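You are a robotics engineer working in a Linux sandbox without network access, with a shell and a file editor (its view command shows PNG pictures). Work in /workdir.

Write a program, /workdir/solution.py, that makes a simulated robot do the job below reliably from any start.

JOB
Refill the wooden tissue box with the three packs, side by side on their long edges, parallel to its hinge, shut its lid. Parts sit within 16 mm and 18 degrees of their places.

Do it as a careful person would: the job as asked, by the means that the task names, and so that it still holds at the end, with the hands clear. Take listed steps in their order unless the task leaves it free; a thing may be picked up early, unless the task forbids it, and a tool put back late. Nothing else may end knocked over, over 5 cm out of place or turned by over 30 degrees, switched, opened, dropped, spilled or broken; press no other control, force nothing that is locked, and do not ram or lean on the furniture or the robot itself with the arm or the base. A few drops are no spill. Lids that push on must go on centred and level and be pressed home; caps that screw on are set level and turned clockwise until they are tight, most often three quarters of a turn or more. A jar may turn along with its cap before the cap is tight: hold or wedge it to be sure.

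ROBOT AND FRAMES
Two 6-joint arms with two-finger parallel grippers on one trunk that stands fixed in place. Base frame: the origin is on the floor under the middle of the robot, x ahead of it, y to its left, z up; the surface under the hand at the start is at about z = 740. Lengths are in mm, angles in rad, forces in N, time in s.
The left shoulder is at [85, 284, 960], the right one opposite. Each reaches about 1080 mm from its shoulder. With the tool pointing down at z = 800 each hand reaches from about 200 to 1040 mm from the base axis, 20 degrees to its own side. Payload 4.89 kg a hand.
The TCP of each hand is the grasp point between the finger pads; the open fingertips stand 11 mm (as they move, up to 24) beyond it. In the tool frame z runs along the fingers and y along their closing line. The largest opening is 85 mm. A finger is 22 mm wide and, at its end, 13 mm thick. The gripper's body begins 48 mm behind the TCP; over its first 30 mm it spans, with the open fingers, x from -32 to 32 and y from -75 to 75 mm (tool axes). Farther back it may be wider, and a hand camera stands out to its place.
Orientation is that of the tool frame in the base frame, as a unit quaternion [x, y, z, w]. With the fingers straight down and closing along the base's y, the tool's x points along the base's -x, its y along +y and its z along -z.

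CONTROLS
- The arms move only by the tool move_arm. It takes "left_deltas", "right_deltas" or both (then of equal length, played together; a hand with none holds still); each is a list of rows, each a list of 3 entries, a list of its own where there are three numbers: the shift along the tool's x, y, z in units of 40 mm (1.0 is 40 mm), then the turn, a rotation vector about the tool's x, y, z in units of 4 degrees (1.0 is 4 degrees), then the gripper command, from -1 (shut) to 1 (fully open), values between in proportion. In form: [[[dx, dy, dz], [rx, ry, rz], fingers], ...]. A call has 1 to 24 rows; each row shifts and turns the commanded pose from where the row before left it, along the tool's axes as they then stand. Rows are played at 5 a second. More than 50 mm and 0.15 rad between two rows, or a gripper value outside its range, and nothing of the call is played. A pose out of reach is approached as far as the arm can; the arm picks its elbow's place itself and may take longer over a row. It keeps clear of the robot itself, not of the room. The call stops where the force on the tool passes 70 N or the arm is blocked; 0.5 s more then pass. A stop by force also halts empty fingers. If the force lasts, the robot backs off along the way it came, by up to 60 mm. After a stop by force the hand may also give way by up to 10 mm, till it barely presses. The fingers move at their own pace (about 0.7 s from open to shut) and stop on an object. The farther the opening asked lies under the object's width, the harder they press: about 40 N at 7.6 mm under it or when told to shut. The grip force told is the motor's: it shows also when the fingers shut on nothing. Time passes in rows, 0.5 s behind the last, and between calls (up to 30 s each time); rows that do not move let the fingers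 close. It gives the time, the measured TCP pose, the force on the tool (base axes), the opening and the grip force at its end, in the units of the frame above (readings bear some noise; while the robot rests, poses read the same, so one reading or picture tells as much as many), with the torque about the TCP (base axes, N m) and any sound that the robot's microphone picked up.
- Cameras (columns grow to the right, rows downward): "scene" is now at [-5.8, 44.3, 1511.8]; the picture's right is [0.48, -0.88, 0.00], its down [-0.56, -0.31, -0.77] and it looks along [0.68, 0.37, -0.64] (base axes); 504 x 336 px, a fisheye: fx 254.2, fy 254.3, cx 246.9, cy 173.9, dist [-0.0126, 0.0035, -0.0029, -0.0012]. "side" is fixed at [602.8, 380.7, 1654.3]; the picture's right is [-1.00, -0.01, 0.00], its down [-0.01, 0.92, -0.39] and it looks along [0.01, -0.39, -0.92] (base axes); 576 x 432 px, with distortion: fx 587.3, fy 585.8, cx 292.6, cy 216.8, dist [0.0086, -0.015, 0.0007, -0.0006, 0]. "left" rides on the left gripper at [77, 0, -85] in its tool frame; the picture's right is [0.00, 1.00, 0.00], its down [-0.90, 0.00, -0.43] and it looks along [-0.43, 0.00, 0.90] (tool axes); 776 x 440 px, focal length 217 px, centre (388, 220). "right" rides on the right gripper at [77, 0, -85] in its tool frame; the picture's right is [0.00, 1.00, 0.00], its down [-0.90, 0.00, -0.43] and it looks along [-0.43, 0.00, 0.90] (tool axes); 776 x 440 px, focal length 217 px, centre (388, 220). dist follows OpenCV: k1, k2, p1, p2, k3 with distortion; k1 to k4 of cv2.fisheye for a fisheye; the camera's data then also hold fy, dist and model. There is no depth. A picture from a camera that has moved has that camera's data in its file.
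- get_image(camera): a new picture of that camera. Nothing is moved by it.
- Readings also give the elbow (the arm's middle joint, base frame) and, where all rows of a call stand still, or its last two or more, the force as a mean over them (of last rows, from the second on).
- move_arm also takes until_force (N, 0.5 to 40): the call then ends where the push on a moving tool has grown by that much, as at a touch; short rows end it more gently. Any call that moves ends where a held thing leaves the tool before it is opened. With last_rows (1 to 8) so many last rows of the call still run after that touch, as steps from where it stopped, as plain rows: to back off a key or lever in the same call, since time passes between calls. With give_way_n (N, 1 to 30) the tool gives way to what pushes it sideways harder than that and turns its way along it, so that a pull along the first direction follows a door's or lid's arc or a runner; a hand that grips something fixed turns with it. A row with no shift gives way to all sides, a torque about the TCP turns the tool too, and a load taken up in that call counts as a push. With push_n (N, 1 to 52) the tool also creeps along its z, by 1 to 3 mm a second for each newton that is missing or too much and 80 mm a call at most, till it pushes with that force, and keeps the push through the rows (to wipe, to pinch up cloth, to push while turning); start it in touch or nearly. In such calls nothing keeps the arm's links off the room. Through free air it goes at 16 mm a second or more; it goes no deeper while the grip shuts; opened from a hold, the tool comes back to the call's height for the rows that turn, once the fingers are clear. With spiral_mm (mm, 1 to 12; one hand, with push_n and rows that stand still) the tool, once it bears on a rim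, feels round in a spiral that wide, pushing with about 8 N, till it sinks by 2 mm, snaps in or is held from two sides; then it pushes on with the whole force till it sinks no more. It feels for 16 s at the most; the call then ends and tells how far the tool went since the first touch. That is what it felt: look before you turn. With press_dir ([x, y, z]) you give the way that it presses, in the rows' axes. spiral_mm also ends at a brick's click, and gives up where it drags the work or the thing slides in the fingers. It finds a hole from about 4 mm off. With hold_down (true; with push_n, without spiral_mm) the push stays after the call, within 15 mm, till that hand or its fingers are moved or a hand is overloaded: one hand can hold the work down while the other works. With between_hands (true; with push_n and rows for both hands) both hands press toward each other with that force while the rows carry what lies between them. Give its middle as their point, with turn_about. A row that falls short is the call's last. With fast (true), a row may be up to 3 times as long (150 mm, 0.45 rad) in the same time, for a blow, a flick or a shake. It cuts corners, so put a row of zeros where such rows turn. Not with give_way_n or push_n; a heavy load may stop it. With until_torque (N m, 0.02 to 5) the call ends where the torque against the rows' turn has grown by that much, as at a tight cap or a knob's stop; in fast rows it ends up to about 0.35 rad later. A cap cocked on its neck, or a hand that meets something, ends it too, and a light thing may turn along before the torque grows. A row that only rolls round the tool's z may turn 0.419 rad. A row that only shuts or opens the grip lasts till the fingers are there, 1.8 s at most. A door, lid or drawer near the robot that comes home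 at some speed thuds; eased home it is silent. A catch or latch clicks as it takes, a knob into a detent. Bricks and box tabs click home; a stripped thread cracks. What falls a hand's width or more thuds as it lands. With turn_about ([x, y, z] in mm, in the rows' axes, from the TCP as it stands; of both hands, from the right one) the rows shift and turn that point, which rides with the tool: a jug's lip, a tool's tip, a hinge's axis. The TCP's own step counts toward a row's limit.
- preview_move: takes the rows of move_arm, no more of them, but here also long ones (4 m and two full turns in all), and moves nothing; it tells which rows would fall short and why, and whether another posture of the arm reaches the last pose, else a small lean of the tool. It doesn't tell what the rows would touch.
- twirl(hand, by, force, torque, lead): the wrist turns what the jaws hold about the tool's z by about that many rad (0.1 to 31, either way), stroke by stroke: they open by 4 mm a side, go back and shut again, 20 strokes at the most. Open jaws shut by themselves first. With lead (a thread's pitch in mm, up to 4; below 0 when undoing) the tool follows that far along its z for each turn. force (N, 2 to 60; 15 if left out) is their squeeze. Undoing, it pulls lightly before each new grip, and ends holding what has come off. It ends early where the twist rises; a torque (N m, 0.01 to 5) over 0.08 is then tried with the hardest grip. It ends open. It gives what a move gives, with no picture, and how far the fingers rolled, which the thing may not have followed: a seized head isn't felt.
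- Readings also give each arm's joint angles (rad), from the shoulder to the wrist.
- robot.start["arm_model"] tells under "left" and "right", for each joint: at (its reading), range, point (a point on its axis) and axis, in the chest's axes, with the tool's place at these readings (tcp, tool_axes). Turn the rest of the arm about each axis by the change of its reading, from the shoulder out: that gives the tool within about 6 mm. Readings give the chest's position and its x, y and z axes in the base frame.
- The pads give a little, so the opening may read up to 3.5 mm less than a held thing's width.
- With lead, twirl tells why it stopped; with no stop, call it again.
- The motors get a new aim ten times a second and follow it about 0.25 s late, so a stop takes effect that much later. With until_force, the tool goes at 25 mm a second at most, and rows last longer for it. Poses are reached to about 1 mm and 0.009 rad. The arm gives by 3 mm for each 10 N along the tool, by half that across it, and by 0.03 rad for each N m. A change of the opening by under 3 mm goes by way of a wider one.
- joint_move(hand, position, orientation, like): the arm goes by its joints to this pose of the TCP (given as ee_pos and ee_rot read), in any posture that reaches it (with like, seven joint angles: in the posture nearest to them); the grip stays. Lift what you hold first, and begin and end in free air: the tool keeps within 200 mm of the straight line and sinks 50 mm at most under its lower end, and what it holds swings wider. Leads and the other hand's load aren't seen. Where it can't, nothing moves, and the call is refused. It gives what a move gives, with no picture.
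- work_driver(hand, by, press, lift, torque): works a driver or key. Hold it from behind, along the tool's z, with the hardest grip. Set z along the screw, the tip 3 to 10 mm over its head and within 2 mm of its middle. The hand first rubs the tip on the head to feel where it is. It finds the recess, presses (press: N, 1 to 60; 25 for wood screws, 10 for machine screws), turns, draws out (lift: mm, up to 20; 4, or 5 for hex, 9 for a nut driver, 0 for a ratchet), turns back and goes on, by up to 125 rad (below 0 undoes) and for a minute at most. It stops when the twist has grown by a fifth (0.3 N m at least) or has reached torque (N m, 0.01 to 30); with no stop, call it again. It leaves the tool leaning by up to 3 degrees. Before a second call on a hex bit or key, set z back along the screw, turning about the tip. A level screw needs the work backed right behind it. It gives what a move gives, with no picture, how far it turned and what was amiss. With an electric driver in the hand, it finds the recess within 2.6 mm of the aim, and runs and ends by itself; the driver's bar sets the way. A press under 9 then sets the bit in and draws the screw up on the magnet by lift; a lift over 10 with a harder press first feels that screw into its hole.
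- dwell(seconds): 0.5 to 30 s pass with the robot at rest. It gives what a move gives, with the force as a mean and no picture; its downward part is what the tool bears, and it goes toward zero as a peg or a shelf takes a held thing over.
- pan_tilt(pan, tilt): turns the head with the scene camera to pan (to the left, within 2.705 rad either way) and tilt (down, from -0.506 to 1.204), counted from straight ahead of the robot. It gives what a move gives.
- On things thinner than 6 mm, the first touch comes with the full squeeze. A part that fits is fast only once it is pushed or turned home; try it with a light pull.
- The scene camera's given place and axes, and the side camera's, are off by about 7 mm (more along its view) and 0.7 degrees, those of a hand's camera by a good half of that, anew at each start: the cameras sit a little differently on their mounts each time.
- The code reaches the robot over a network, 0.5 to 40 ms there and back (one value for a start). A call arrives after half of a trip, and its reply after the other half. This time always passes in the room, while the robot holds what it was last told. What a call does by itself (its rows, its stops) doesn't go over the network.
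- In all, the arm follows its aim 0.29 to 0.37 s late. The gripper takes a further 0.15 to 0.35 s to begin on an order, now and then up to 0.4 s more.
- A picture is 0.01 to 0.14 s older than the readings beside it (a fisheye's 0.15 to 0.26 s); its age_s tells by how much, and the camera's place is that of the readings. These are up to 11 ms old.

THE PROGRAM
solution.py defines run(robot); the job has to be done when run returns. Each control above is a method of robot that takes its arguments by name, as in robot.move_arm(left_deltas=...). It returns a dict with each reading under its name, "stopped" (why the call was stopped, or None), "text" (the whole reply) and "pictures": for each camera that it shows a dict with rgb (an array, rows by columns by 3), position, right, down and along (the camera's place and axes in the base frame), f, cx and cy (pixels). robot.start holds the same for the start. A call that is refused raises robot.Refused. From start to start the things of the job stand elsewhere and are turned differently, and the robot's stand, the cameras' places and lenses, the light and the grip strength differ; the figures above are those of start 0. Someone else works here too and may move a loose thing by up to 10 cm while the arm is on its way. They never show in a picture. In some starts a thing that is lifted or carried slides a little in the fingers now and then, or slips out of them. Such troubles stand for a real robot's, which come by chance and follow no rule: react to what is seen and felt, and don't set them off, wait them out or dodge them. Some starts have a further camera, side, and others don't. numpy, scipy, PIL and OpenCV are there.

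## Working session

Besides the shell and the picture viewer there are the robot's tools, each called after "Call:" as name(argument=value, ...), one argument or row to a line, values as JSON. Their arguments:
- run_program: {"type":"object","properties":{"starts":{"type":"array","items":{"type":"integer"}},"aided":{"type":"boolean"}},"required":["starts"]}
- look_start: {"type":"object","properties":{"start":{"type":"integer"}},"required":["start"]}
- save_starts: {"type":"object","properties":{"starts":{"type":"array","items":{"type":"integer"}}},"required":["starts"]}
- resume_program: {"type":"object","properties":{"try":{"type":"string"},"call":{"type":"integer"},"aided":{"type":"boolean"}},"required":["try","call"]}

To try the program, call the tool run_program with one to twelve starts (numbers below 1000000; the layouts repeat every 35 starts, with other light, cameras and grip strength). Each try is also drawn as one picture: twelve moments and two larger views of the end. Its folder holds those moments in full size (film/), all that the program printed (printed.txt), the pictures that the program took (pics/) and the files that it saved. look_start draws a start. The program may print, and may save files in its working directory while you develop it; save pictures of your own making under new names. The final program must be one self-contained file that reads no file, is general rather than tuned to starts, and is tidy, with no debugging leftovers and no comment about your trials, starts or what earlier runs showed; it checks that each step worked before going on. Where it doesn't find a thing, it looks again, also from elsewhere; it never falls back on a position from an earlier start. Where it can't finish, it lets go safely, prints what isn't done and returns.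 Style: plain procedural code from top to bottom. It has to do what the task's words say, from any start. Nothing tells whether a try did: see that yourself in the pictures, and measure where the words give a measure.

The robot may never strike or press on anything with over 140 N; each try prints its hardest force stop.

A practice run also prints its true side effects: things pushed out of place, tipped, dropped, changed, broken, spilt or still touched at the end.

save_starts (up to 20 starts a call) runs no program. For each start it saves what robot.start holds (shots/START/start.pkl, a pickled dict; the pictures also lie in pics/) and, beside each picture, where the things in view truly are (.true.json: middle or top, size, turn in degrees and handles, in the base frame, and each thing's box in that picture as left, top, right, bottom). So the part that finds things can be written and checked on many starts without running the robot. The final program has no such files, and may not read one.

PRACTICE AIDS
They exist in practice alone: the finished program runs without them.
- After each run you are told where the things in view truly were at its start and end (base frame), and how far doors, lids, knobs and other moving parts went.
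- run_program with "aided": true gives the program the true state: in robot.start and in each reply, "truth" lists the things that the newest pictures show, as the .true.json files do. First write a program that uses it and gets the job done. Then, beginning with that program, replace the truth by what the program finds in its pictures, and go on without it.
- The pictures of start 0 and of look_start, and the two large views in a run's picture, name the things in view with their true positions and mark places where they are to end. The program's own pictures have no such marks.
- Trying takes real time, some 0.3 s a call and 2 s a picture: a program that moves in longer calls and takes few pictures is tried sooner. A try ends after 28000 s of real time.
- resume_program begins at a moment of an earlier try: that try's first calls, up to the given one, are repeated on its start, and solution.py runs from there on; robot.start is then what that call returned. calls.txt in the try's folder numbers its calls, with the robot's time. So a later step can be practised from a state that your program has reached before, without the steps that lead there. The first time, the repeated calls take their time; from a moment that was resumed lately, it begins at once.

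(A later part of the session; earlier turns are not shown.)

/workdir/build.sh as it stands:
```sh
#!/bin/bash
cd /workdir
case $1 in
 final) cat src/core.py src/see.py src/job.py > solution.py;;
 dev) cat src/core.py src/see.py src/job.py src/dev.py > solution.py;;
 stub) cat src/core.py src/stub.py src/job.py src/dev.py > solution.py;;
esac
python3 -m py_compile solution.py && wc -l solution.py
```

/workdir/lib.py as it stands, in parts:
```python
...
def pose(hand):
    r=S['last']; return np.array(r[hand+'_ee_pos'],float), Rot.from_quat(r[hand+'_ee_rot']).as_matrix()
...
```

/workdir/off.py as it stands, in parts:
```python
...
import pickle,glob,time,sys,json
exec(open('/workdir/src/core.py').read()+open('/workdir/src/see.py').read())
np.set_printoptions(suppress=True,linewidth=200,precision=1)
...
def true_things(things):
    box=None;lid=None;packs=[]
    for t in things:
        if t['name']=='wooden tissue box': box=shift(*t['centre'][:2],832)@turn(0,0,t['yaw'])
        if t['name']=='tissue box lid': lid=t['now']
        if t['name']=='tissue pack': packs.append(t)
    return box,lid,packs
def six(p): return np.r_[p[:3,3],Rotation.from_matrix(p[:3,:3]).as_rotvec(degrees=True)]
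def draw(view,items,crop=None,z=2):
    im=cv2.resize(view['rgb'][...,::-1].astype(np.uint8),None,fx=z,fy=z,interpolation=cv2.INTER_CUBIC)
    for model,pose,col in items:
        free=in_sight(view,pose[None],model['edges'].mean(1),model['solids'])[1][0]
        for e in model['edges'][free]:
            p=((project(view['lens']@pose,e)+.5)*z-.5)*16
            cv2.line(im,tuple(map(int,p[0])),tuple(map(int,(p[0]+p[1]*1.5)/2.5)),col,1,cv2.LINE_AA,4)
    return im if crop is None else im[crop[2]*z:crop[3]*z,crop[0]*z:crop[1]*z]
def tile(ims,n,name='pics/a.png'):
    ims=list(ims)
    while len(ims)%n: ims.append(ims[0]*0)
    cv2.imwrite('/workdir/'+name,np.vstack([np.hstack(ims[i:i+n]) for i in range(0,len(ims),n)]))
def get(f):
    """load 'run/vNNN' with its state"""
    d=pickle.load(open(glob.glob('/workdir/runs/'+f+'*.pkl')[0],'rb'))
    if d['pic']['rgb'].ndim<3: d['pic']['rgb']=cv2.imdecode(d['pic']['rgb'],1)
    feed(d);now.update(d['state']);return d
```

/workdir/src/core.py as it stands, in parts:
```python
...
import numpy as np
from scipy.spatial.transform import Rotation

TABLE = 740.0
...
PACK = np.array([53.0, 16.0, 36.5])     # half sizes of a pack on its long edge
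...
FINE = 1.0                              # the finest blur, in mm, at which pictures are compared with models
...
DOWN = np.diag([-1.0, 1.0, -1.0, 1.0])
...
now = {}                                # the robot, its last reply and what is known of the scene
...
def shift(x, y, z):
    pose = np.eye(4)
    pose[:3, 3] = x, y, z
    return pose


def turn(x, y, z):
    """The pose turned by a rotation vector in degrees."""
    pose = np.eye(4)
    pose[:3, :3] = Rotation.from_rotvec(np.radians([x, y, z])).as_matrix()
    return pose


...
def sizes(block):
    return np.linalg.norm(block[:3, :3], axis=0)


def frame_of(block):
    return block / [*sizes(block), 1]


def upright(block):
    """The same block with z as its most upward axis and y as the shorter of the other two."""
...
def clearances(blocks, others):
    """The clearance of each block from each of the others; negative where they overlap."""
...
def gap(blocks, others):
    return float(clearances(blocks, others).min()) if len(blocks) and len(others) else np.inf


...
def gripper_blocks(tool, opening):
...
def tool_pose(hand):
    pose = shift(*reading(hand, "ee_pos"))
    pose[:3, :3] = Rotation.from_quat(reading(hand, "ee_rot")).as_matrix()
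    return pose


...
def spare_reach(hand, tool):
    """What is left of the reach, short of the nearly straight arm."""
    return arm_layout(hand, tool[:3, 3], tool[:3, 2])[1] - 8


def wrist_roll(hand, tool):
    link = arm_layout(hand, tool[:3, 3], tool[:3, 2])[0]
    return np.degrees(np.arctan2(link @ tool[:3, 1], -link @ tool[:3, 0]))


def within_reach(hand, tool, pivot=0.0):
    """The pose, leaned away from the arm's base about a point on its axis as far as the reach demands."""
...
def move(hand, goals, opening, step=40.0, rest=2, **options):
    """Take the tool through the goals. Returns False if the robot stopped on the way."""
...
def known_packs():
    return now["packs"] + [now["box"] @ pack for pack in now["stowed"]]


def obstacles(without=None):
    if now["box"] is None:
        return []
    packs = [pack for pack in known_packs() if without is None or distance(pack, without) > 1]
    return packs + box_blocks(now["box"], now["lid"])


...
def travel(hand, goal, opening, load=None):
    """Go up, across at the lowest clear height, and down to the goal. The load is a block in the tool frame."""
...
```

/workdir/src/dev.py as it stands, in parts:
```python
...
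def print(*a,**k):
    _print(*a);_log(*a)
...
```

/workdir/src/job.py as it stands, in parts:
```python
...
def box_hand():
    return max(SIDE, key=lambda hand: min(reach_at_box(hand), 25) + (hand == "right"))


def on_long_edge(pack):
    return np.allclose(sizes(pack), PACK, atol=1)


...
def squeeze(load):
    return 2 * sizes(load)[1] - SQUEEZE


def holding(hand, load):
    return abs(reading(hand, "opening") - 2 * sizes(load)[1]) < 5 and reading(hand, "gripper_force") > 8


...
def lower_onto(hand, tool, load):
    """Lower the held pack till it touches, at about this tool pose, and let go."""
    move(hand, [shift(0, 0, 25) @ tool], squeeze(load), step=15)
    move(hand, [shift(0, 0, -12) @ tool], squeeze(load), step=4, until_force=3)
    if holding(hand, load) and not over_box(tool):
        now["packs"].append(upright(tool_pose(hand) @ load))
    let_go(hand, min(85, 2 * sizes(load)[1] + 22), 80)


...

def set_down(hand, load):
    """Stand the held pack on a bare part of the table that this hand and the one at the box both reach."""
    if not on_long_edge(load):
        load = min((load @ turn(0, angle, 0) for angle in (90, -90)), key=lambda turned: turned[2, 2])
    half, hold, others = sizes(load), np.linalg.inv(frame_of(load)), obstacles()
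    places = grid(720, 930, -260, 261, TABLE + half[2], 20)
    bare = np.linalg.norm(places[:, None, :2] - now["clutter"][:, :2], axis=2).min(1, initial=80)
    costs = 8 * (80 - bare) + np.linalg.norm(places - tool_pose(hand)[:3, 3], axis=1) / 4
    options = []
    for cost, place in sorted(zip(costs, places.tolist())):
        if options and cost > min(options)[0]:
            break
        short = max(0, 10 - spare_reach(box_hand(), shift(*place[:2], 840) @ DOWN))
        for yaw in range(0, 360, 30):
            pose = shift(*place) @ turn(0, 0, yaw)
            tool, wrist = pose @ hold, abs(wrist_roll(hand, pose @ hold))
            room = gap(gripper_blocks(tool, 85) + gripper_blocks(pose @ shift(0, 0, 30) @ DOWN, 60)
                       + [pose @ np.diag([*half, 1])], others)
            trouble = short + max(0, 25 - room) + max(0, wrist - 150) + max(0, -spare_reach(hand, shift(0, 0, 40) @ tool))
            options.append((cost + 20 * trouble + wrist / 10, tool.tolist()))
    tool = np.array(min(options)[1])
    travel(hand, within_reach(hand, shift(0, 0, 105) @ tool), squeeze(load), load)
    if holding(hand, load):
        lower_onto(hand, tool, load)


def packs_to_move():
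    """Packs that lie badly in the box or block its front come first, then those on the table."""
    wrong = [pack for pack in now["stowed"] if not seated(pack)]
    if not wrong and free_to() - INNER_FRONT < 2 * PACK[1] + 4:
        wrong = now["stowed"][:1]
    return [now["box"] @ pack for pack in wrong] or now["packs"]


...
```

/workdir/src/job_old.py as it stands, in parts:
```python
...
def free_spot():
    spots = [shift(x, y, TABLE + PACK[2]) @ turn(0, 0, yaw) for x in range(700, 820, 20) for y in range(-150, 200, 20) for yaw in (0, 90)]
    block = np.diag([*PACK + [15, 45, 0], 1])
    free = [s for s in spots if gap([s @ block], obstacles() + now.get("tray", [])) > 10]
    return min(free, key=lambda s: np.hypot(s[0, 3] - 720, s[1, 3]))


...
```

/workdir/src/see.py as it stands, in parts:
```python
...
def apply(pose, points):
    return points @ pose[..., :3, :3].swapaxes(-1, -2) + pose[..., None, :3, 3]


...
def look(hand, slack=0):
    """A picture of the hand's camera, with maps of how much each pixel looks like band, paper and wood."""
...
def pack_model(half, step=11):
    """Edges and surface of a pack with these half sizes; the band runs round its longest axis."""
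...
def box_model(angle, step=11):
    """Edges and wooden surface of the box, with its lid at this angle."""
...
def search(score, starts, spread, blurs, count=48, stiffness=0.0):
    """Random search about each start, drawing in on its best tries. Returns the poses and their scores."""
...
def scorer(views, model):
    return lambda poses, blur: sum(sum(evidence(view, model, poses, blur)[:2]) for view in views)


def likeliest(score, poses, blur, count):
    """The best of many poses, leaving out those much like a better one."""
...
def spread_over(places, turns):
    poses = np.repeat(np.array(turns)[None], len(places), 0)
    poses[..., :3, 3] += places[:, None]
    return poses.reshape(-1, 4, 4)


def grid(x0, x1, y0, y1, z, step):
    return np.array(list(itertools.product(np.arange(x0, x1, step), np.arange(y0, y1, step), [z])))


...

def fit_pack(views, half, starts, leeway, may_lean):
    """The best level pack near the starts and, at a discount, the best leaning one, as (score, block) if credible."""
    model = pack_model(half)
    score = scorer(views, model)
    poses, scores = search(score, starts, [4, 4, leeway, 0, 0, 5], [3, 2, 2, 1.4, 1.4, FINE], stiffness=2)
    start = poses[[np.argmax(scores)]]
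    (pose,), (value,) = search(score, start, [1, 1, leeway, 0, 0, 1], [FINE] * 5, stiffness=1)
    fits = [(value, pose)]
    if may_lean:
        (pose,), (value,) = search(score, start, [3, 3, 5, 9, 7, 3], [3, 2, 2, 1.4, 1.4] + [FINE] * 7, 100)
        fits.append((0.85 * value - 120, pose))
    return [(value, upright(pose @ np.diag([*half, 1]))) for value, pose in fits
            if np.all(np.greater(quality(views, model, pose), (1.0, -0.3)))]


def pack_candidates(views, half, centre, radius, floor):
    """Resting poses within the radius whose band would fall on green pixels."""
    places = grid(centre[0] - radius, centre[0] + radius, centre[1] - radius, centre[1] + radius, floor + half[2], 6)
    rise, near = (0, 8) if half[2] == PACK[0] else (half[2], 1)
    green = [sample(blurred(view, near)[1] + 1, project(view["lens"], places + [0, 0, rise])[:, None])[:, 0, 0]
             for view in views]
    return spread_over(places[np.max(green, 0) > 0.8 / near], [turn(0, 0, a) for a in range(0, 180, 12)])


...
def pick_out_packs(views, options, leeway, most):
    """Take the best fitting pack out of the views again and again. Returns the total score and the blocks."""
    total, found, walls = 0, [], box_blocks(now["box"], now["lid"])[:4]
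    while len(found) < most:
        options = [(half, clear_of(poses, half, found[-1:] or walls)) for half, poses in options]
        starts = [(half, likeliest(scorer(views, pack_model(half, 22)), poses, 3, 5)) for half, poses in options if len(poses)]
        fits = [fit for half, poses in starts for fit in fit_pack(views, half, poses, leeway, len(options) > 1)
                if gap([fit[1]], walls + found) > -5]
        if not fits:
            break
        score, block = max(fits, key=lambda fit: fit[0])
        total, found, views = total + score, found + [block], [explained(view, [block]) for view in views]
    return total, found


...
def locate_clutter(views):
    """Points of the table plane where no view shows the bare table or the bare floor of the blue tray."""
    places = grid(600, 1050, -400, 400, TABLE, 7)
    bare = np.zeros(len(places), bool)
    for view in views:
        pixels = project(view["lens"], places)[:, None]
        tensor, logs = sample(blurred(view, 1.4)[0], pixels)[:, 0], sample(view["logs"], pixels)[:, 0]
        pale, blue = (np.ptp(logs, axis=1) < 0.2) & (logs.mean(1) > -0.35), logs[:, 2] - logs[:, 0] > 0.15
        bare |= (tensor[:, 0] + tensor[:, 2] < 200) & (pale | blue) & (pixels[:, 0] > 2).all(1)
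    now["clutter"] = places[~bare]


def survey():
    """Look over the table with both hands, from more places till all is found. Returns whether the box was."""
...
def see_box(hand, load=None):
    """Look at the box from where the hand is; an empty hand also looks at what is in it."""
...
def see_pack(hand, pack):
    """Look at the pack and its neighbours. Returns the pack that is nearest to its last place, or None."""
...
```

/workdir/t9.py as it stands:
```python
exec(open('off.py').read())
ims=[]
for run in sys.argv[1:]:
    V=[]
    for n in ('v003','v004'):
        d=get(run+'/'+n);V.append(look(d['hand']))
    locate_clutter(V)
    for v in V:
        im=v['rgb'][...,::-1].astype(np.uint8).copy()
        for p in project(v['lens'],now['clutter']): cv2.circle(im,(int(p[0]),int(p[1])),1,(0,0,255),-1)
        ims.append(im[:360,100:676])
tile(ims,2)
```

View /workdir/pics/a.png

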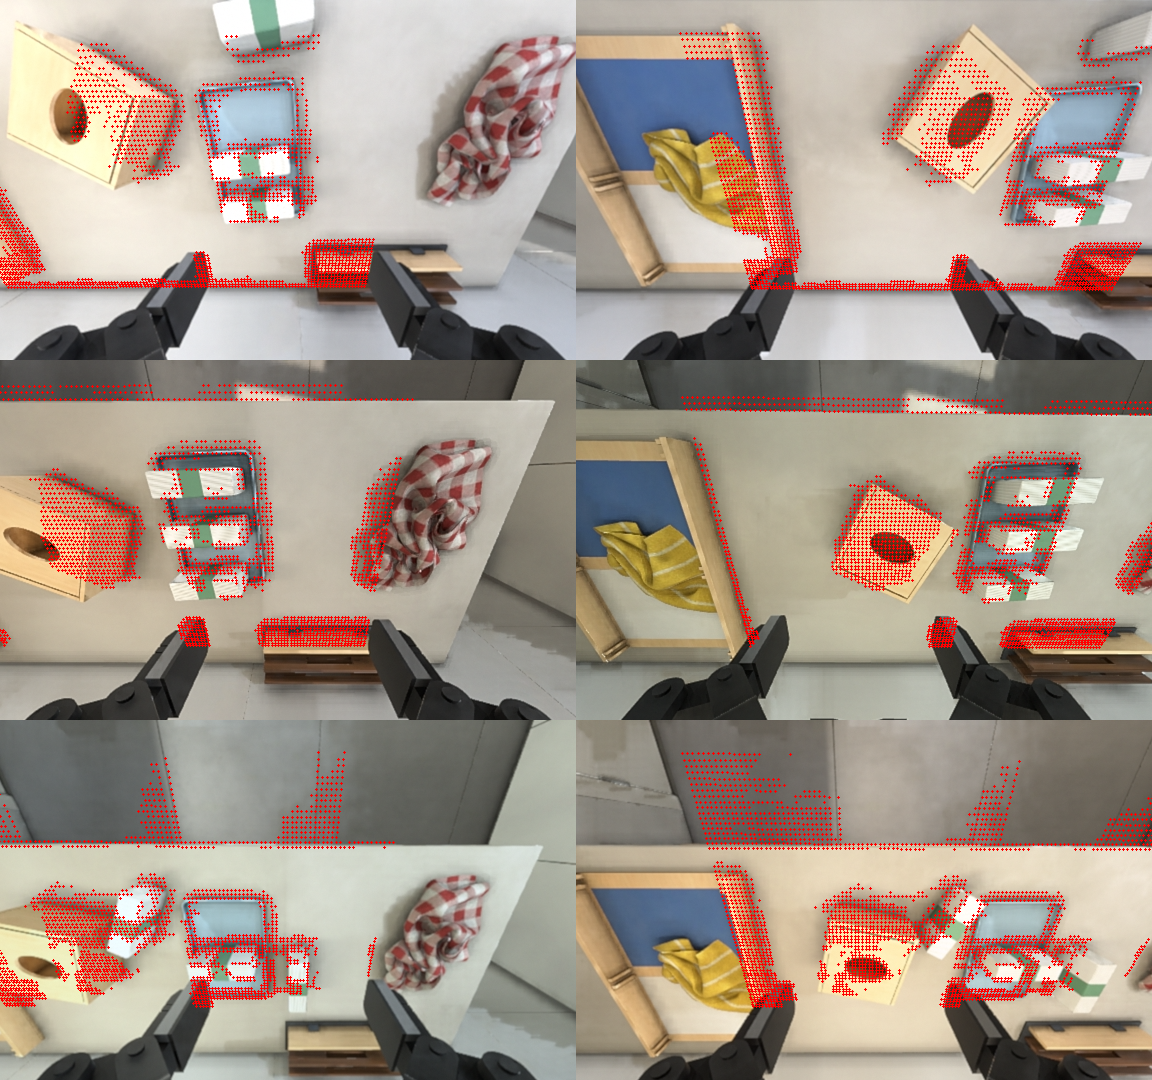

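```bash
cd /workdir && export OMP_NUM_THREADS=1 OPENBLAS_NUM_THREADS=1 && cat > t6.py <<'E'
exec(open('off.py').read())
ims=[]
for f in sys.argv[1:]:
    d=get(f);h=d['hand'];box,lid,T=true_things(d['truth'])
    _q=quality
    def quality(views,model,pose):
        r=_q(views,model,pose)
        if len(model['solids'])==1: print('  ',round(scorer(views,model)(pose[None,None],FINE).item()),'%.2f %.2f'%r,six(np.linalg.inv(now['box'])@pose),sizes(model['solids'][0]))
        return r
    if d['tag']=='see_pack': see_pack(h,d['pack'])
    else: see_box(h,d['load'])
    quality=_q
    print(now['lid'],lid,[ (np.linalg.inv(now['box'])@[*t['centre'],1])[:3] for t in T],[t['tilt'] for t in T])
    v=look(h);ims.append(draw(v,[(box_model(now['lid']),now['box'],(255,0,0))]+[(pack_model(sizes(p)),frame_of(p),(0,0,255)) for p in known_packs()],(218,558,20,360),2))
tile(ims,2)
E
python3 t6.py 017_start36/v032 017_start36/v052 017_start38/v021 017_start38/v020| cut -c1-150
```

```text
   1286 1.99 0.23 [ -0.5   6.8 -51.    0.    0.  179.9] [53.  16.  36.5]
   823 2.16 0.29 [  -2.4  -41.3  -51.    -0.    -0.  -179.7] [53.  16.  36.5]
   417 1.53 0.33 [   1.8   36.7  -51.    -0.    -0.  -175.1] [53.  16.  36.5]
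   1286 1.99 0.23 [ -0.5   6.8 -51.    0.    0.  179.9] [53.  16.  36.5]
   1222 2.01 0.24 [ -1.5   7.8 -54.2   0.5   1.2 179.8] [53.  16.  36.5]
   633 1.13 0.29 [ -9.7  27.  -71.5   0.    0.  179.3] [53.  36.5 16. ]
   948 1.55 0.30 [  -4.2   24.   -49.    -6.3  -25.4 -177. ] [53.  36.5 16. ]
   630 1.30 -0.14 [  16.5  -48.2  -34.5   -0.    -0.  -178.9] [36.5 16.  53. ]
   756 1.33 -0.26 [  17.1  -49.6  -24.1   10.7    1.1 -179.5] [36.5 16.  53. ]
   823 2.16 0.29 [  -2.4  -41.3  -51.    -0.    -0.  -179.7] [53.  16.  36.5]
   868 2.26 0.32 [  -5.1  -37.3  -56.4   -3.1    8.3 -179.5] [53.  16.  36.5]
   645 1.29 -0.16 [  16.6  -48.5  -34.5   -0.    -0.  -178.3] [36.5 16.  53. ]
   859 1.57 -0.09 [  12.1  -49.1  -28.1   -9.7    0.2 -177.1] [36.5 16.  53. ]
   417 1.53 0.33 [   1.8   36.7  -51.    -0.    -0.  -175.1] [53.  16.  36.5]
   435 1.66 0.26 [  2.2  37.7 -52.   -3.1 -13.2 179. ] [53.  16.  36.5]
   210 1.03 -0.13 [ 20.4  19.3 -34.5   0.    0.  174.2] [36.5 16.  53. ]
   250 1.24 -0.10 [ 22.   24.5 -19.1   0.5 -23.5 174.4] [36.5 16.  53. ]
104.0 104.0 [array([  0.7,  39.5, -51. ]), array([ -0.9,   7.3, -51. ]), array([ -3.2, -41. , -51. ])] [0, 0, 0]
   779 1.50 0.26 [ -0.7   8.3 -51.    0.    0.  179.9] [53.  16.  36.5]
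   740 2.07 0.24 [  -2.6  -42.2  -51.    -0.    -0.  -179.6] [53.  16.  36.5]
   385 1.60 0.26 [  0.7  32.9 -51.    0.    0.  179.7] [53.  16.  36.5]
   779 1.50 0.26 [ -0.7   8.3 -51.    0.    0.  179.9] [53.  16.  36.5]
   772 1.63 0.27 [  -3.9    8.6  -54.2   -4.6    2.2 -179.3] [53.  16.  36.5]
   551 0.84 0.12 [-15.7  15.7 -71.5   0.    0.  179.2] [53.  36.5 16. ]
   404 0.85 0.12 [ -20.1   16.6  -64.7  -23.8   14.9 -176.4] [53.  36.5 16. ]
   529 1.03 -0.23 [ 20.2  -5.3 -34.5   0.    0.  175.6] [36.5 16.  53. ]
   824 1.54 -0.42 [  19.1   -8.2  -28.8   -4.6    9.1 -179.5] [36.5 16.  53. ]
   740 2.07 0.24 [  -2.6  -42.2  -51.    -0.    -0.  -179.6] [53.  16.  36.5]
   697 2.09 0.24 [  -1.3  -42.1  -50.1    2.2    0.3 -179.6] [53.  16.  36.5]
   333 0.91 -0.38 [  10.1  -44.6  -34.5   -0.    -0.  -179.3] [36.5 16.  53. ]
   1097 1.83 -0.27 [   9.9  -39.   -35.1  -13.9   10.1 -178.9] [36.5 16.  53. ]
   385 1.60 0.26 [  0.7  32.9 -51.    0.    0.  179.7] [53.  16.  36.5]
   393 1.76 0.31 [   3.9   30.1  -43.2   -1.7    4.8 -178.9] [53.  16.  36.5]
   39 0.13 -0.49 [ 19.7  43.6 -34.5   0.    0.  179.2] [36.5 16.  53. ]
   272 1.17 -0.15 [  17.    40.6  -38.    -5.    39.6 -174.5] [36.5 16.  53. ]
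104.0 104.0 [array([  1. ,  39.2, -51. ]), array([ -0.5,   7. , -51. ]), array([ -2.7, -41.4, -51. ])] [0, 0, 0]
   398 0.58 -0.16 [272.4  49.7 -55.    0.    0.   93.6] [53.  16.  36.5]
   398 0.58 -0.16 [272.4  49.7 -55.    0.    0.   93.6] [53.  16.  36.5]
   436 0.64 -0.12 [272.   51.  -51.5  -8.3   6.3  93.2] [53.  16.  36.5]
   181 0.29 0.02 [278.7 160.6 -73.6   0.    0.  -77.6] [53.  36.5 16. ]
   228 0.36 0.05 [277.6 163.5 -65.8  -7.6  -3.7 -77. ] [53.  36.5 16. ]
   298 0.44 -0.32 [271.2  64.4 -35.4   0.    0.   94.5] [36.5 16.  53. ]
   311 0.49 -0.25 [271.   62.7 -35.6  10.8 -10.4  93.5] [36.5 16.  53. ]
104.0 104.0 [array([ -3. ,   5.4, -51. ]), array([273.6,  27.6, -52. ]), array([259.5, 178.5, -47. ])] [0, 0, 11]
   846 1.51 0.20 [273.   28.6 -51.2   0.    0.   12.5] [53.  16.  36.5]
   488 1.12 0.24 [259.5 178.8 -52.4   0.    0.  -76.4] [53.  16.  36.5]
   846 1.51 0.20 [273.   28.6 -51.2   0.    0.   12.5] [53.  16.  36.5]
   895 1.61 0.22 [273.5  24.8 -52.5  -1.4   0.7  12.5] [53.  16.  36.5]
   350 0.61 -0.12 [273.1  30.  -73.    0.    0.   13.8] [53.  36.5 16. ]
   436 0.88 0.16 [274.2  26.8 -60.5  27.1   2.8  13.2] [53.  36.5 16. ]
   329 0.51 -0.48 [267.2  41.  -36.8   0.    0.  -76.6] [36.5 16.  53. ]
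   -7 -0.02 -0.44 [266.5  43.1 -37.6   0.5   1.5 -77.4] [36.5 16.  53. ]
   488 1.12 0.24 [259.5 178.8 -52.4   0.    0.  -76.4] [53.  16.  36.5]
   665 1.69 0.25 [257.5 179.1 -45.6  -9.1  -6.4 -77. ] [53.  16.  36.5]
   260 0.41 0.03 [278.7 173.8 -75.8   0.    0.  -76.4] [53.  36.5 16. ]
   315 0.41 0.03 [281.6 173.3 -71.1   8.6 -15.5 -76.2] [53.  36.5 16. ]
   169 0.44 -0.05 [256.2 199.9 -38.1   0.    0.  -76.4] [36.5 16.  53. ]
   306 0.81 -0.02 [257.  199.3 -34.4  -3.4  -5.1 -77.2] [36.5 16.  53. ]
104.0 104.0 [array([ -3. ,   5.4, -51. ]), array([273.6,  27.6, -52. ]), array([259.5, 178.5, -47. ])] [0, 0, 11]
```

View /workdir/pics/a.png

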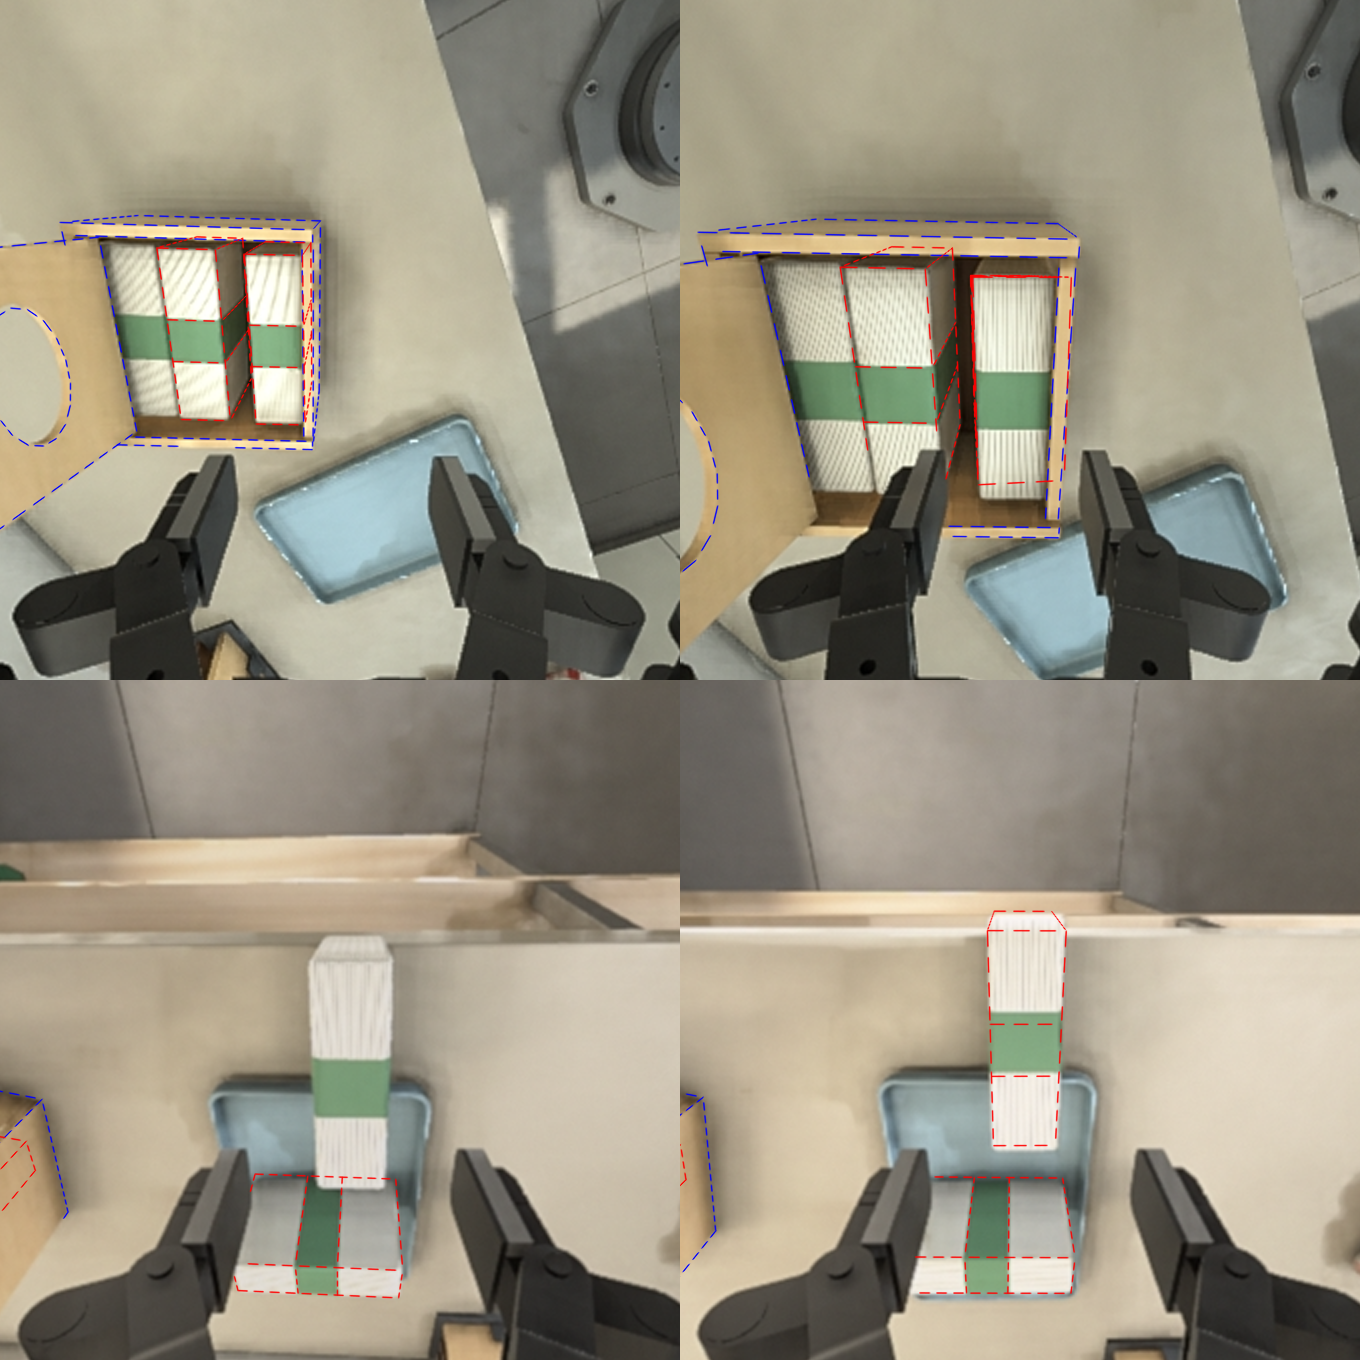

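```bash
cd /workdir && export OMP_NUM_THREADS=1 OPENBLAS_NUM_THREADS=1 && python3 - <<'E'
s=open('src/see.py').read()
old=s[s.index("def fit_pack"):s.index("def pack_candidates")]
new='''def pack_quality(views, model, pose):
    """The quality of a pack's fit, or zero unless it shows paper, with green just where the band should be."""
    fit, surface = quality(views, model, pose)
    band = quality(views, {**model, "stuff": (2 * model["stuff"] - 1) * [1, 0, 0]}, pose)[1]
    return fit * (fit > 1.0 and surface > -0.3 and band > 0.55)


def fit_packs(views, half, candidates, leeway, may_lean, neighbours):
    """Credible packs of these half sizes as (score, block); each is taken as level unless it clearly leans."""
    model, body = pack_model(half), np.diag([*half, 1])

    def score(poses, blur):
        sunk = -clearances((poses @ body).reshape(-1, 4, 4), neighbours).min(1).reshape(poses.shape[:2])
        return scorer(views, model)(poses, blur) - 25 * (sunk - 1.5).clip(0)

    starts = likeliest(scorer(views, pack_model(half, 22)), candidates, 3, 6)
    starts = search(score, starts, [4, 4, leeway, 0, 0, 5], [3, 2, 2, 1.4, 1.4, FINE], stiffness=2)[0]
    starts = likeliest(score, starts, FINE, 2)
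    level = leaning = search(score, starts, [1, 1, leeway, 0, 0, 1], [FINE] * 5, stiffness=1)
    if may_lean:
        leaning = search(score, starts, [3, 3, 5, 9, 7, 3], [3, 2, 2, 1.4, 1.4] + [FINE] * 7, 100)
    fits = []
    for pose, value, leaning_pose, leaning_value in zip(*level, *leaning):
        if pack_quality(views, model, leaning_pose) > max(1.0, pack_quality(views, model, pose)) + 0.3:
            pose, value = leaning_pose, 0.9 * leaning_value
        if pack_quality(views, model, pose) and gap([pose @ body], neighbours) > -6:
            fits.append((value * (1 if half[2] == PACK[2] else 0.85), upright(pose @ body)))
    return fits


'''
s=s.replace(old,new)
old=s[s.index("        starts = [(half, likeliest"):s.index("        if not fits:")]
new='''        fits = [fit for half, poses in options if len(poses)
                for fit in fit_packs(views, half, poses, leeway, len(options) > 1, walls + found)]
'''
s=s.replace(old,new)
s=s.replace('''    now["clutter"] = places[~bare]
''','''    rows = bare.reshape(len(set(places[:, 0])), -1)
    crossed = np.flatnonzero((rows[:28] & rows[1:29] & rows[2:30]).mean(1) < 0.15)
    rows[:crossed.max(initial=0) + 1] = False       # all before the table's front edge
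    now["clutter"] = places[~bare]
''')
open('src/see.py','w').write(s)
s=open('t6.py').read()
s=s.replace("_q=quality","_q=pack_quality").replace("def quality(","def pack_quality(").replace("    quality=_q","    pack_quality=_q")
s=s.replace("'%.2f %.2f'%r,","'%.2f %.2f'%quality(views,model,pose),'%.2f'%quality(views, {**model, 'stuff': (2 * model['stuff'] - 1) * [1, 0, 0]}, pose)[1],").replace("if len(model['solids'])==1:","if quality(views,model,pose)[0]>1:")
open('t6.py','w').write(s)
E
time python3 t6.py 017_start36/v052 017_start38/v021 | uniq | cut -c1-150;  python3 t9.py 017_start3{5,7,8}
```

```text
   779 1.50 0.26 0.84 [ -0.7   8.2 -51.    0.    0.  179.9] [53.  16.  36.5]
   723 2.09 0.24 0.86 [  -2.5  -42.2  -51.    -0.    -0.  -179.6] [53.  16.  36.5]
   375 1.63 0.30 0.86 [  0.9  41.  -51.    0.    0.  179.6] [53.  16.  36.5]
   379 1.69 0.30 0.86 [  1.   41.  -51.    0.    0.  179.7] [53.  16.  36.5]
   763 1.67 0.25 0.83 [  -3.4    8.5  -54.9   -3.2    1.4 -179.4] [53.  16.  36.5]
   779 1.50 0.26 0.84 [ -0.7   8.2 -51.    0.    0.  179.9] [53.  16.  36.5]
   722 2.10 0.24 0.86 [  -1.7  -41.9  -50.5    1.7    0.8 -179.6] [53.  16.  36.5]
   723 2.09 0.24 0.86 [  -2.5  -42.2  -51.    -0.    -0.  -179.6] [53.  16.  36.5]
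   764 1.34 0.10 0.83 [ -1.   16.3 -36.6  -4.3 -25.7 177.2] [53.  36.5 16. ]
   1151 1.90 -0.32 0.46 [  20.9   -9.9  -12.7  -10.     8.1 -179.4] [36.5 16.  53. ]
   602 1.12 -0.21 0.49 [ 20.3  -7.1 -34.5   0.    0.  179.9] [36.5 16.  53. ]
   697 2.09 0.24 0.86 [  -1.3  -41.7  -50.1    2.2    1.3 -179.6] [53.  16.  36.5]
   723 2.09 0.24 0.86 [  -2.5  -42.2  -51.    -0.    -0.  -179.6] [53.  16.  36.5]
   386 1.73 0.29 0.86 [  2.   39.8 -48.7  -0.6   0.2 179.8] [53.  16.  36.5]
   375 1.63 0.30 0.86 [  0.9  41.  -51.    0.    0.  179.6] [53.  16.  36.5]
   464 1.34 -0.24 0.64 [   9.8  -39.4  -35.8  -13.9    9.1 -178.6] [36.5 16.  53. ]
   382 1.73 0.29 0.85 [   2.1   40.5  -48.2    0.4    2.2 -179.8] [53.  16.  36.5]
   379 1.69 0.30 0.86 [  1.   41.  -51.    0.    0.  179.7] [53.  16.  36.5]
104.0 104.0 [array([  1. ,  39.2, -51. ]), array([ -0.5,   7. , -51. ]), array([ -2.7, -41.4, -51. ])] [0, 0, 0]
   807 1.31 0.24 0.78 [273.3  28.2 -50.7   0.    0.   16.6] [53.  16.  36.5]
   439 1.03 0.26 0.83 [260.  175.  -54.8   0.    0.  -76.7] [53.  16.  36.5]
   438 1.03 0.27 0.83 [260.  174.9 -55.1   0.    0.  103.3] [53.  16.  36.5]
   761 1.21 0.24 0.79 [273.5  22.3 -52.   -5.1   1.8  10.6] [53.  16.  36.5]
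   807 1.31 0.24 0.78 [273.3  28.2 -50.7   0.    0.   16.6] [53.  16.  36.5]
   762 1.76 0.30 0.85 [258.8 176.7 -48.9  -8.   -8.2 -75.9] [53.  16.  36.5]
   682 1.74 0.30 0.84 [259.5 176.9 -48.7  -7.5  -8.3 -76.1] [53.  16.  36.5]
   439 1.03 0.26 0.83 [260.  175.  -54.8   0.    0.  -76.7] [53.  16.  36.5]
   682 1.74 0.30 0.84 [259.5 176.9 -48.7  -7.5  -8.3 -76.1] [53.  16.  36.5]
   684 1.74 0.30 0.84 [259.3 177.1 -48.1  -8.7   8.1 103.3] [53.  16.  36.5]
   438 1.03 0.27 0.83 [260.  174.9 -55.1   0.    0.  103.3] [53.  16.  36.5]
   684 1.74 0.30 0.84 [259.3 177.1 -48.1  -8.7   8.1 103.3] [53.  16.  36.5]
104.0 104.0 [array([ -3. ,   5.4, -51. ]), array([273.6,  27.6, -52. ]), array([259.5, 178.5, -47. ])] [0, 0, 11]
real	0m6.534s
user	0m6.062s
sys	0m0.479s
```

```bash
cd /workdir && export OMP_NUM_THREADS=1 OPENBLAS_NUM_THREADS=1 && python3 - <<'E'
s=open('src/see.py').read()
s=s.replace("band > 0.55","band > 0.6")
open('src/see.py','w').write(s)
s=open('src/core.py').read()
s=s.replace("from scipy.spatial.transform import Rotation","from scipy.spatial import cKDTree\nfrom scipy.spatial.transform import Rotation")
open('src/core.py','w').write(s)
s=open('src/job.py').read()
old=s[s.index("def set_down"):s.index("def packs_to_move")]
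new='''def free_spot(hand, load):
    """Tool pose that stands the held pack on a bare, roomy spot which this hand and the one at the box both reach."""
    half, hold, others, partner = sizes(load), np.linalg.inv(frame_of(load)), obstacles(), box_hand()
    poses = spread_over(grid(700, 930, -260, 301, TABLE + half[2], 12), [turn(0, 0, a) for a in range(0, 360, 30)])
    spine = apply(poses, np.linspace(-half * [1, 0, 0], half * [1, 0, 0], 7))
    bare = cKDTree(now["clutter"][:, :2]).query(spine[..., :2])[0].min(1)
    costs = np.interp(bare, [0, 24, 60], [1200, 40, 0]) + np.linalg.norm(poses[:, :3, 3] - tool_pose(hand)[:3, 3], axis=1) / 4
    best = np.inf, None
    for cost, pose in zip(np.sort(costs), poses[np.argsort(costs)]):
        if cost > best[0]:
            break
        tool, next_grasp = pose @ hold, pose @ shift(0, 0, half[2]) @ DOWN
        wrist = abs(wrist_roll(hand, tool))
        reach = min(spare_reach(hand, shift(0, 0, 40) @ tool), spare_reach(partner, shift(0, 0, 30) @ next_grasp) + 15)
        cost += 20 * max(0, -reach) + 20 * max(0, wrist - 150) + wrist / 10
        if cost < best[0]:
            room = gap(gripper_blocks(tool, 85) + gripper_blocks(next_grasp, 60) + [tool @ load], others)
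            best = min(best, (cost + 20 * max(0, 15 - room), tool), key=lambda option: option[0])
    return best[1]


def set_down(hand, load):
    """Stand the held pack on the table; one that was taken lying or on end is turned by a quarter."""
    if not on_long_edge(load):
        load = min((load @ turn(0, angle, 0) for angle in (90, -90)), key=lambda turned: turned[2, 2])
    tool = free_spot(hand, load)
    travel(hand, within_reach(hand, shift(0, 0, 105) @ tool), squeeze(load), load)
    if holding(hand, load):
        lower_onto(hand, tool, load)


'''
s=s.replace(old,new)
s=s.replace("move(hand, [shift(0, 0, 25) @ tool], squeeze(load), step=15)","move(hand, [shift(0, 0, 35) @ tool], squeeze(load), step=15)")
open('src/job.py','w').write(s)
E
./build.sh dev
cat > sm.sh <<'E'
#!/bin/bash
# summary of runs: sm.sh 018
for d in runs/$1_start*; do echo "== $d $(tail -1 $d/printed.txt | cut -c1-100)"; grep -h "ERR\|NONE\|False lid\|see_box [0-9]*s False\|left the tool\|thud\|survey [0-9]\|PICK.*False" $d/log.txt | grep -v "raise_lid.*left the tool\|v4 survey.*loose ([^)]*) ([^)]*) ([^)]*)$" | sed 's/  */ /g; s/,t0//g; s/ p([^)]*)//g' | cut -c1-${W:-190} | head -${H:-12}; done
E
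chmod +x sm.sh
```

```text
1194 solution.py
```

Call:
run_program(
  starts=[38,39,40,41,42,43,44,45],
  aided=true,
)

```text
start 38: the program ran to its end; ended at 347 s after 140 calls; force stops 0; side effects: none; picture: runs/018_start38/film.png
truly, at the start (base frame, mm): wooden tissue box middle [882.0, -151.0, 786.0], turned 76.0 degrees; tissue pack middle [828.0, -16.0, 776.0], turned 151.0 degrees; tissue pack middle [905.0, 120.0, 780.0], turned -90.0 degrees; tissue pack middle [942.0, 250.0, 776.0], turned 0.0 degrees; tissue box lid middle [886.0, -152.0, 829.0], turned to -0.0 degrees (shut 0.0, open 104.0)
truly, at the end (base frame, mm): wooden tissue box middle [857.0, -151.0, 786.0], turned 77.0 degrees; tissue pack middle [822.0, -145.0, 781.0], turned -103.0 degrees; tissue pack middle [894.0, -160.0, 781.0], turned 76.0 degrees; tissue pack middle [854.0, -150.0, 781.0], turned -103.0 degrees
truly, parts that move: tissue box lid turns from 0 (shut) to 104 (open) degrees: -0 at the start, -0 to 104 on the way, -0 at the end
Done: the three packs are in the box and its lid is shut.

start 39: the program ran to its end; ended at 225 s after 96 calls; force stops 0; side effects: none; picture: runs/018_start39/film.png
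truly, at the start (base frame, mm): wooden tissue box middle [736.0, -198.0, 786.0], turned -75.0 degrees; tissue pack middle [666.0, 145.0, 780.0], turned -82.0 degrees; tissue pack middle [754.0, 185.0, 780.0], turned -16.0 degrees; tissue pack middle [724.0, 27.0, 776.0], turned -5.0 degrees; tissue box lid middle [732.0, -199.0, 829.0], turned to -0.0 degrees (shut 0.0, open 104.0); blue stock tray middle [731.0, 154.0, 748.0], turned -82.0 degrees
truly, at the end (base frame, mm): wooden tissue box middle [747.0, -195.0, 786.0], turned -75.0 degrees; tissue pack middle [750.0, -194.0, 781.0], turned 105.0 degrees; tissue pack middle [715.0, -202.0, 781.0], turned -74.0 degrees; tissue pack middle [781.0, -186.0, 781.0], turned -75.0 degrees; red checked tea towel middle [740.0, 488.0, 759.0]; yellow dish cloth middle [796.0, -464.0, 762.0]; bamboo linen crate middle [800.0, -490.0, 765.0], turned -90.0 degrees; tissue box lid middle [743.0, -196.0, 829.0], turned to -0.0 degrees (shut 0.0, open 104.0)
truly, parts that move: tissue box lid turns from 0 (shut) to 104 (open) degrees: -0 at the start, -0 to 104 on the way, -0 at the end
Done: the three packs are in the box and its lid is shut.

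start 40: the program ran to its end; ended at 216 s after 93 calls; force stops 0; side effects: none; picture: runs/018_start40/film.png
truly, at the start (base frame, mm): wooden tissue box middle [799.0, -207.0, 786.0], turned -56.0 degrees; tissue pack middle [720.0, 40.0, 776.0], turned -8.0 degrees; tissue pack middle [802.0, 159.0, 780.0], turned -69.0 degrees; tissue pack middle [923.0, -41.0, 776.0], turned -179.0 degrees; tissue box lid middle [795.0, -209.0, 829.0], turned to -0.0 degrees (shut 0.0, open 104.0)
truly, at the end (base frame, mm): wooden tissue box middle [805.0, -202.0, 786.0], turned -55.0 degrees; tissue pack middle [832.0, -182.0, 781.0], turned -55.0 degrees; tissue pack middle [772.0, -223.0, 781.0], turned 125.0 degrees; tissue pack middle [804.0, -201.0, 781.0], turned 125.0 degrees; red checked tea towel middle [790.0, 488.0, 759.0]; yellow dish cloth middle [846.0, -464.0, 762.0]; bamboo linen crate middle [850.0, -490.0, 765.0], turned -90.0 degrees
truly, parts that move: tissue box lid turns from 0 (shut) to 104 (open) degrees: -0 at the start, -0 to 104 on the way, -0 at the end
Done: the three packs are in the box and its lid is shut.

start 41: the program ran to its end; ended at 213 s after 93 calls; force stops 0; side effects: none; picture: runs/018_start41/film.png
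truly, at the start (base frame, mm): wooden tissue box middle [752.0, -156.0, 786.0], turned -19.0 degrees; tissue pack middle [671.0, 56.0, 780.0], turned -84.0 degrees; tissue pack middle [761.0, 79.0, 780.0], turned 170.0 degrees; tissue pack middle [926.0, -46.0, 776.0], turned 47.0 degrees; tissue box lid middle [750.0, -160.0, 829.0], turned to -0.0 degrees (shut 0.0, open 104.0); blue stock tray middle [737.0, 63.0, 748.0], turned -84.0 degrees; red checked tea towel middle [740.0, 388.0, 759.0]; yellow dish cloth middle [796.0, -564.0, 762.0]
truly, at the end (base frame, mm): wooden tissue box middle [753.0, -147.0, 786.0], turned -19.0 degrees; tissue pack middle [753.0, -145.0, 781.0], turned 160.0 degrees; tissue pack middle [762.0, -114.0, 781.0], turned 160.0 degrees; tissue pack middle [739.0, -182.0, 781.0], turned 159.0 degrees; red checked tea towel middle [740.0, 388.0, 759.0]; yellow dish cloth middle [796.0, -564.0, 762.0]; bamboo linen crate middle [800.0, -590.0, 765.0], turned -90.0 degrees
truly, parts that move: tissue box lid turns from 0 (shut) to 104 (open) degrees: -0 at the start, -0 to 104 on the way, -0 at the end
Done: the three packs are in the box and its lid is shut.

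start 42: the program ran to its end; ended at 222 s after 94 calls; force stops 0; side effects: none; picture: runs/018_start42/film.png
truly, at the start (base frame, mm): wooden tissue box middle [794.0, -200.0, 786.0], turned 143.0 degrees; tissue pack middle [727.0, 153.0, 780.0], turned -96.0 degrees; tissue pack middle [759.0, -32.0, 776.0], turned 169.0 degrees; tissue pack middle [942.0, 81.0, 776.0], turned -83.0 degrees; tissue box lid middle [797.0, -197.0, 829.0], turned to -0.0 degrees (shut 0.0, open 104.0); yellow dish cloth middle [846.0, -464.0, 762.0]; bamboo linen crate middle [850.0, -490.0, 765.0], turned -90.0 degrees
truly, at the end (base frame, mm): wooden tissue box middle [788.0, -209.0, 786.0], turned 143.0 degrees; tissue pack middle [786.0, -211.0, 781.0], turned 142.0 degrees; tissue pack middle [765.0, -237.0, 781.0], turned 142.0 degrees; tissue pack middle [808.0, -181.0, 781.0], turned -38.0 degrees; red checked tea towel middle [790.0, 488.0, 759.0]; yellow dish cloth middle [846.0, -464.0, 762.0]; bamboo linen crate middle [850.0, -490.0, 765.0], turned -90.0 degrees
truly, parts that move: tissue box lid turns from 0 (shut) to 104 (open) degrees: -0 at the start, -0 to 104 on the way, -0 at the end
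Done: the three packs are in the box and its lid is shut.

start 43: the program ran to its end; ended at 245 s after 100 calls; force stops 0; side effects: none; picture: runs/018_start43/film.png
truly, at the start (base frame, mm): wooden tissue box middle [827.0, -131.0, 786.0], turned 100.0 degrees; tissue pack middle [681.0, 40.0, 776.0], turned 85.0 degrees; tissue pack middle [745.0, 183.0, 780.0], turned -89.0 degrees; tissue pack middle [811.0, 184.0, 780.0], turned -89.0 degrees; tissue box lid middle [831.0, -131.0, 829.0], turned to -0.0 degrees (shut 0.0, open 104.0); blue stock tray middle [745.0, 183.0, 748.0], turned -89.0 degrees; red checked tea towel middle [790.0, 538.0, 759.0]
truly, at the end (base frame, mm): wooden tissue box middle [815.0, -135.0, 786.0], turned 101.0 degrees; tissue pack middle [779.0, -142.0, 781.0], turned 101.0 degrees; tissue pack middle [815.0, -134.0, 781.0], turned -80.0 degrees; tissue pack middle [850.0, -123.0, 781.0], turned 102.0 degrees; red checked tea towel middle [790.0, 538.0, 759.0]; yellow dish cloth middle [846.0, -414.0, 762.0]; bamboo linen crate middle [850.0, -440.0, 765.0], turned -90.0 degrees
truly, parts that move: tissue box lid turns from 0 (shut) to 104 (open) degrees: -0 at the start, -0 to 104 on the way, -0 at the end
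Done: the three packs are in the box and its lid is shut.

start 44: the program ran to its end; ended at 285 s after 115 calls; force stops 0; side effects: none; picture: runs/018_start44/film.png
truly, at the start (base frame, mm): wooden tissue box middle [797.0, -124.0, 786.0], turned 135.0 degrees; tissue pack middle [715.0, 207.0, 780.0], turned -81.0 degrees; tissue pack middle [780.0, 218.0, 780.0], turned -81.0 degrees; tissue pack middle [922.0, 61.0, 776.0], turned 48.0 degrees; tissue box lid middle [800.0, -121.0, 829.0], turned to -0.0 degrees (shut 0.0, open 104.0); red checked tea towel middle [740.0, 538.0, 759.0]; blue stock tray middle [780.0, 218.0, 748.0], turned -81.0 degrees
truly, at the end (base frame, mm): wooden tissue box middle [789.0, -134.0, 786.0], turned 136.0 degrees; tissue pack middle [762.0, -159.0, 781.0], turned 134.0 degrees; tissue pack middle [786.0, -138.0, 781.0], turned -46.0 degrees; tissue pack middle [810.0, -112.0, 781.0], turned -44.0 degrees; red checked tea towel middle [740.0, 538.0, 759.0]; yellow dish cloth middle [796.0, -414.0, 762.0]; bamboo linen crate middle [800.0, -440.0, 765.0], turned -90.0 degrees
truly, parts that move: tissue box lid turns from 0 (shut) to 104 (open) degrees: -0 at the start, -0 to 104 on the way, -0 at the end
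Done: the three packs are in the box and its lid is shut.

start 45: the program ran to its end; ended at 256 s after 107 calls; force stops 0; side effects: none; picture: runs/018_start45/film.png
truly, at the start (base frame, mm): wooden tissue box middle [709.0, -169.0, 786.0], turned -23.0 degrees; tissue pack middle [675.0, 131.0, 780.0], turned -104.0 degrees; tissue pack middle [772.0, -52.0, 776.0], turned 176.0 degrees; tissue pack middle [953.0, 2.0, 776.0], turned 87.0 degrees; tissue box lid middle [707.0, -173.0, 829.0], turned to -0.0 degrees (shut 0.0, open 104.0); red checked tea towel middle [740.0, 438.0, 759.0]; blue stock tray middle [740.0, 115.0, 748.0], turned -104.0 degrees
truly, at the end (base frame, mm): wooden tissue box middle [712.0, -157.0, 786.0], turned -22.0 degrees; tissue pack middle [724.0, -125.0, 781.0], turned 158.0 degrees; tissue pack middle [714.0, -164.0, 781.0], turned 157.0 degrees; tissue pack middle [696.0, -192.0, 781.0], turned -23.0 degrees; red checked tea towel middle [740.0, 438.0, 759.0]; yellow dish cloth middle [796.0, -514.0, 762.0]; bamboo linen crate middle [800.0, -540.0, 765.0], turned -90.0 degrees
truly, parts that move: tissue box lid turns from 0 (shut) to 104 (open) degrees: -0 at the start, -0 to 104 on the way, -0 at the end
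Done: the three packs are in the box and its lid is shut.
```

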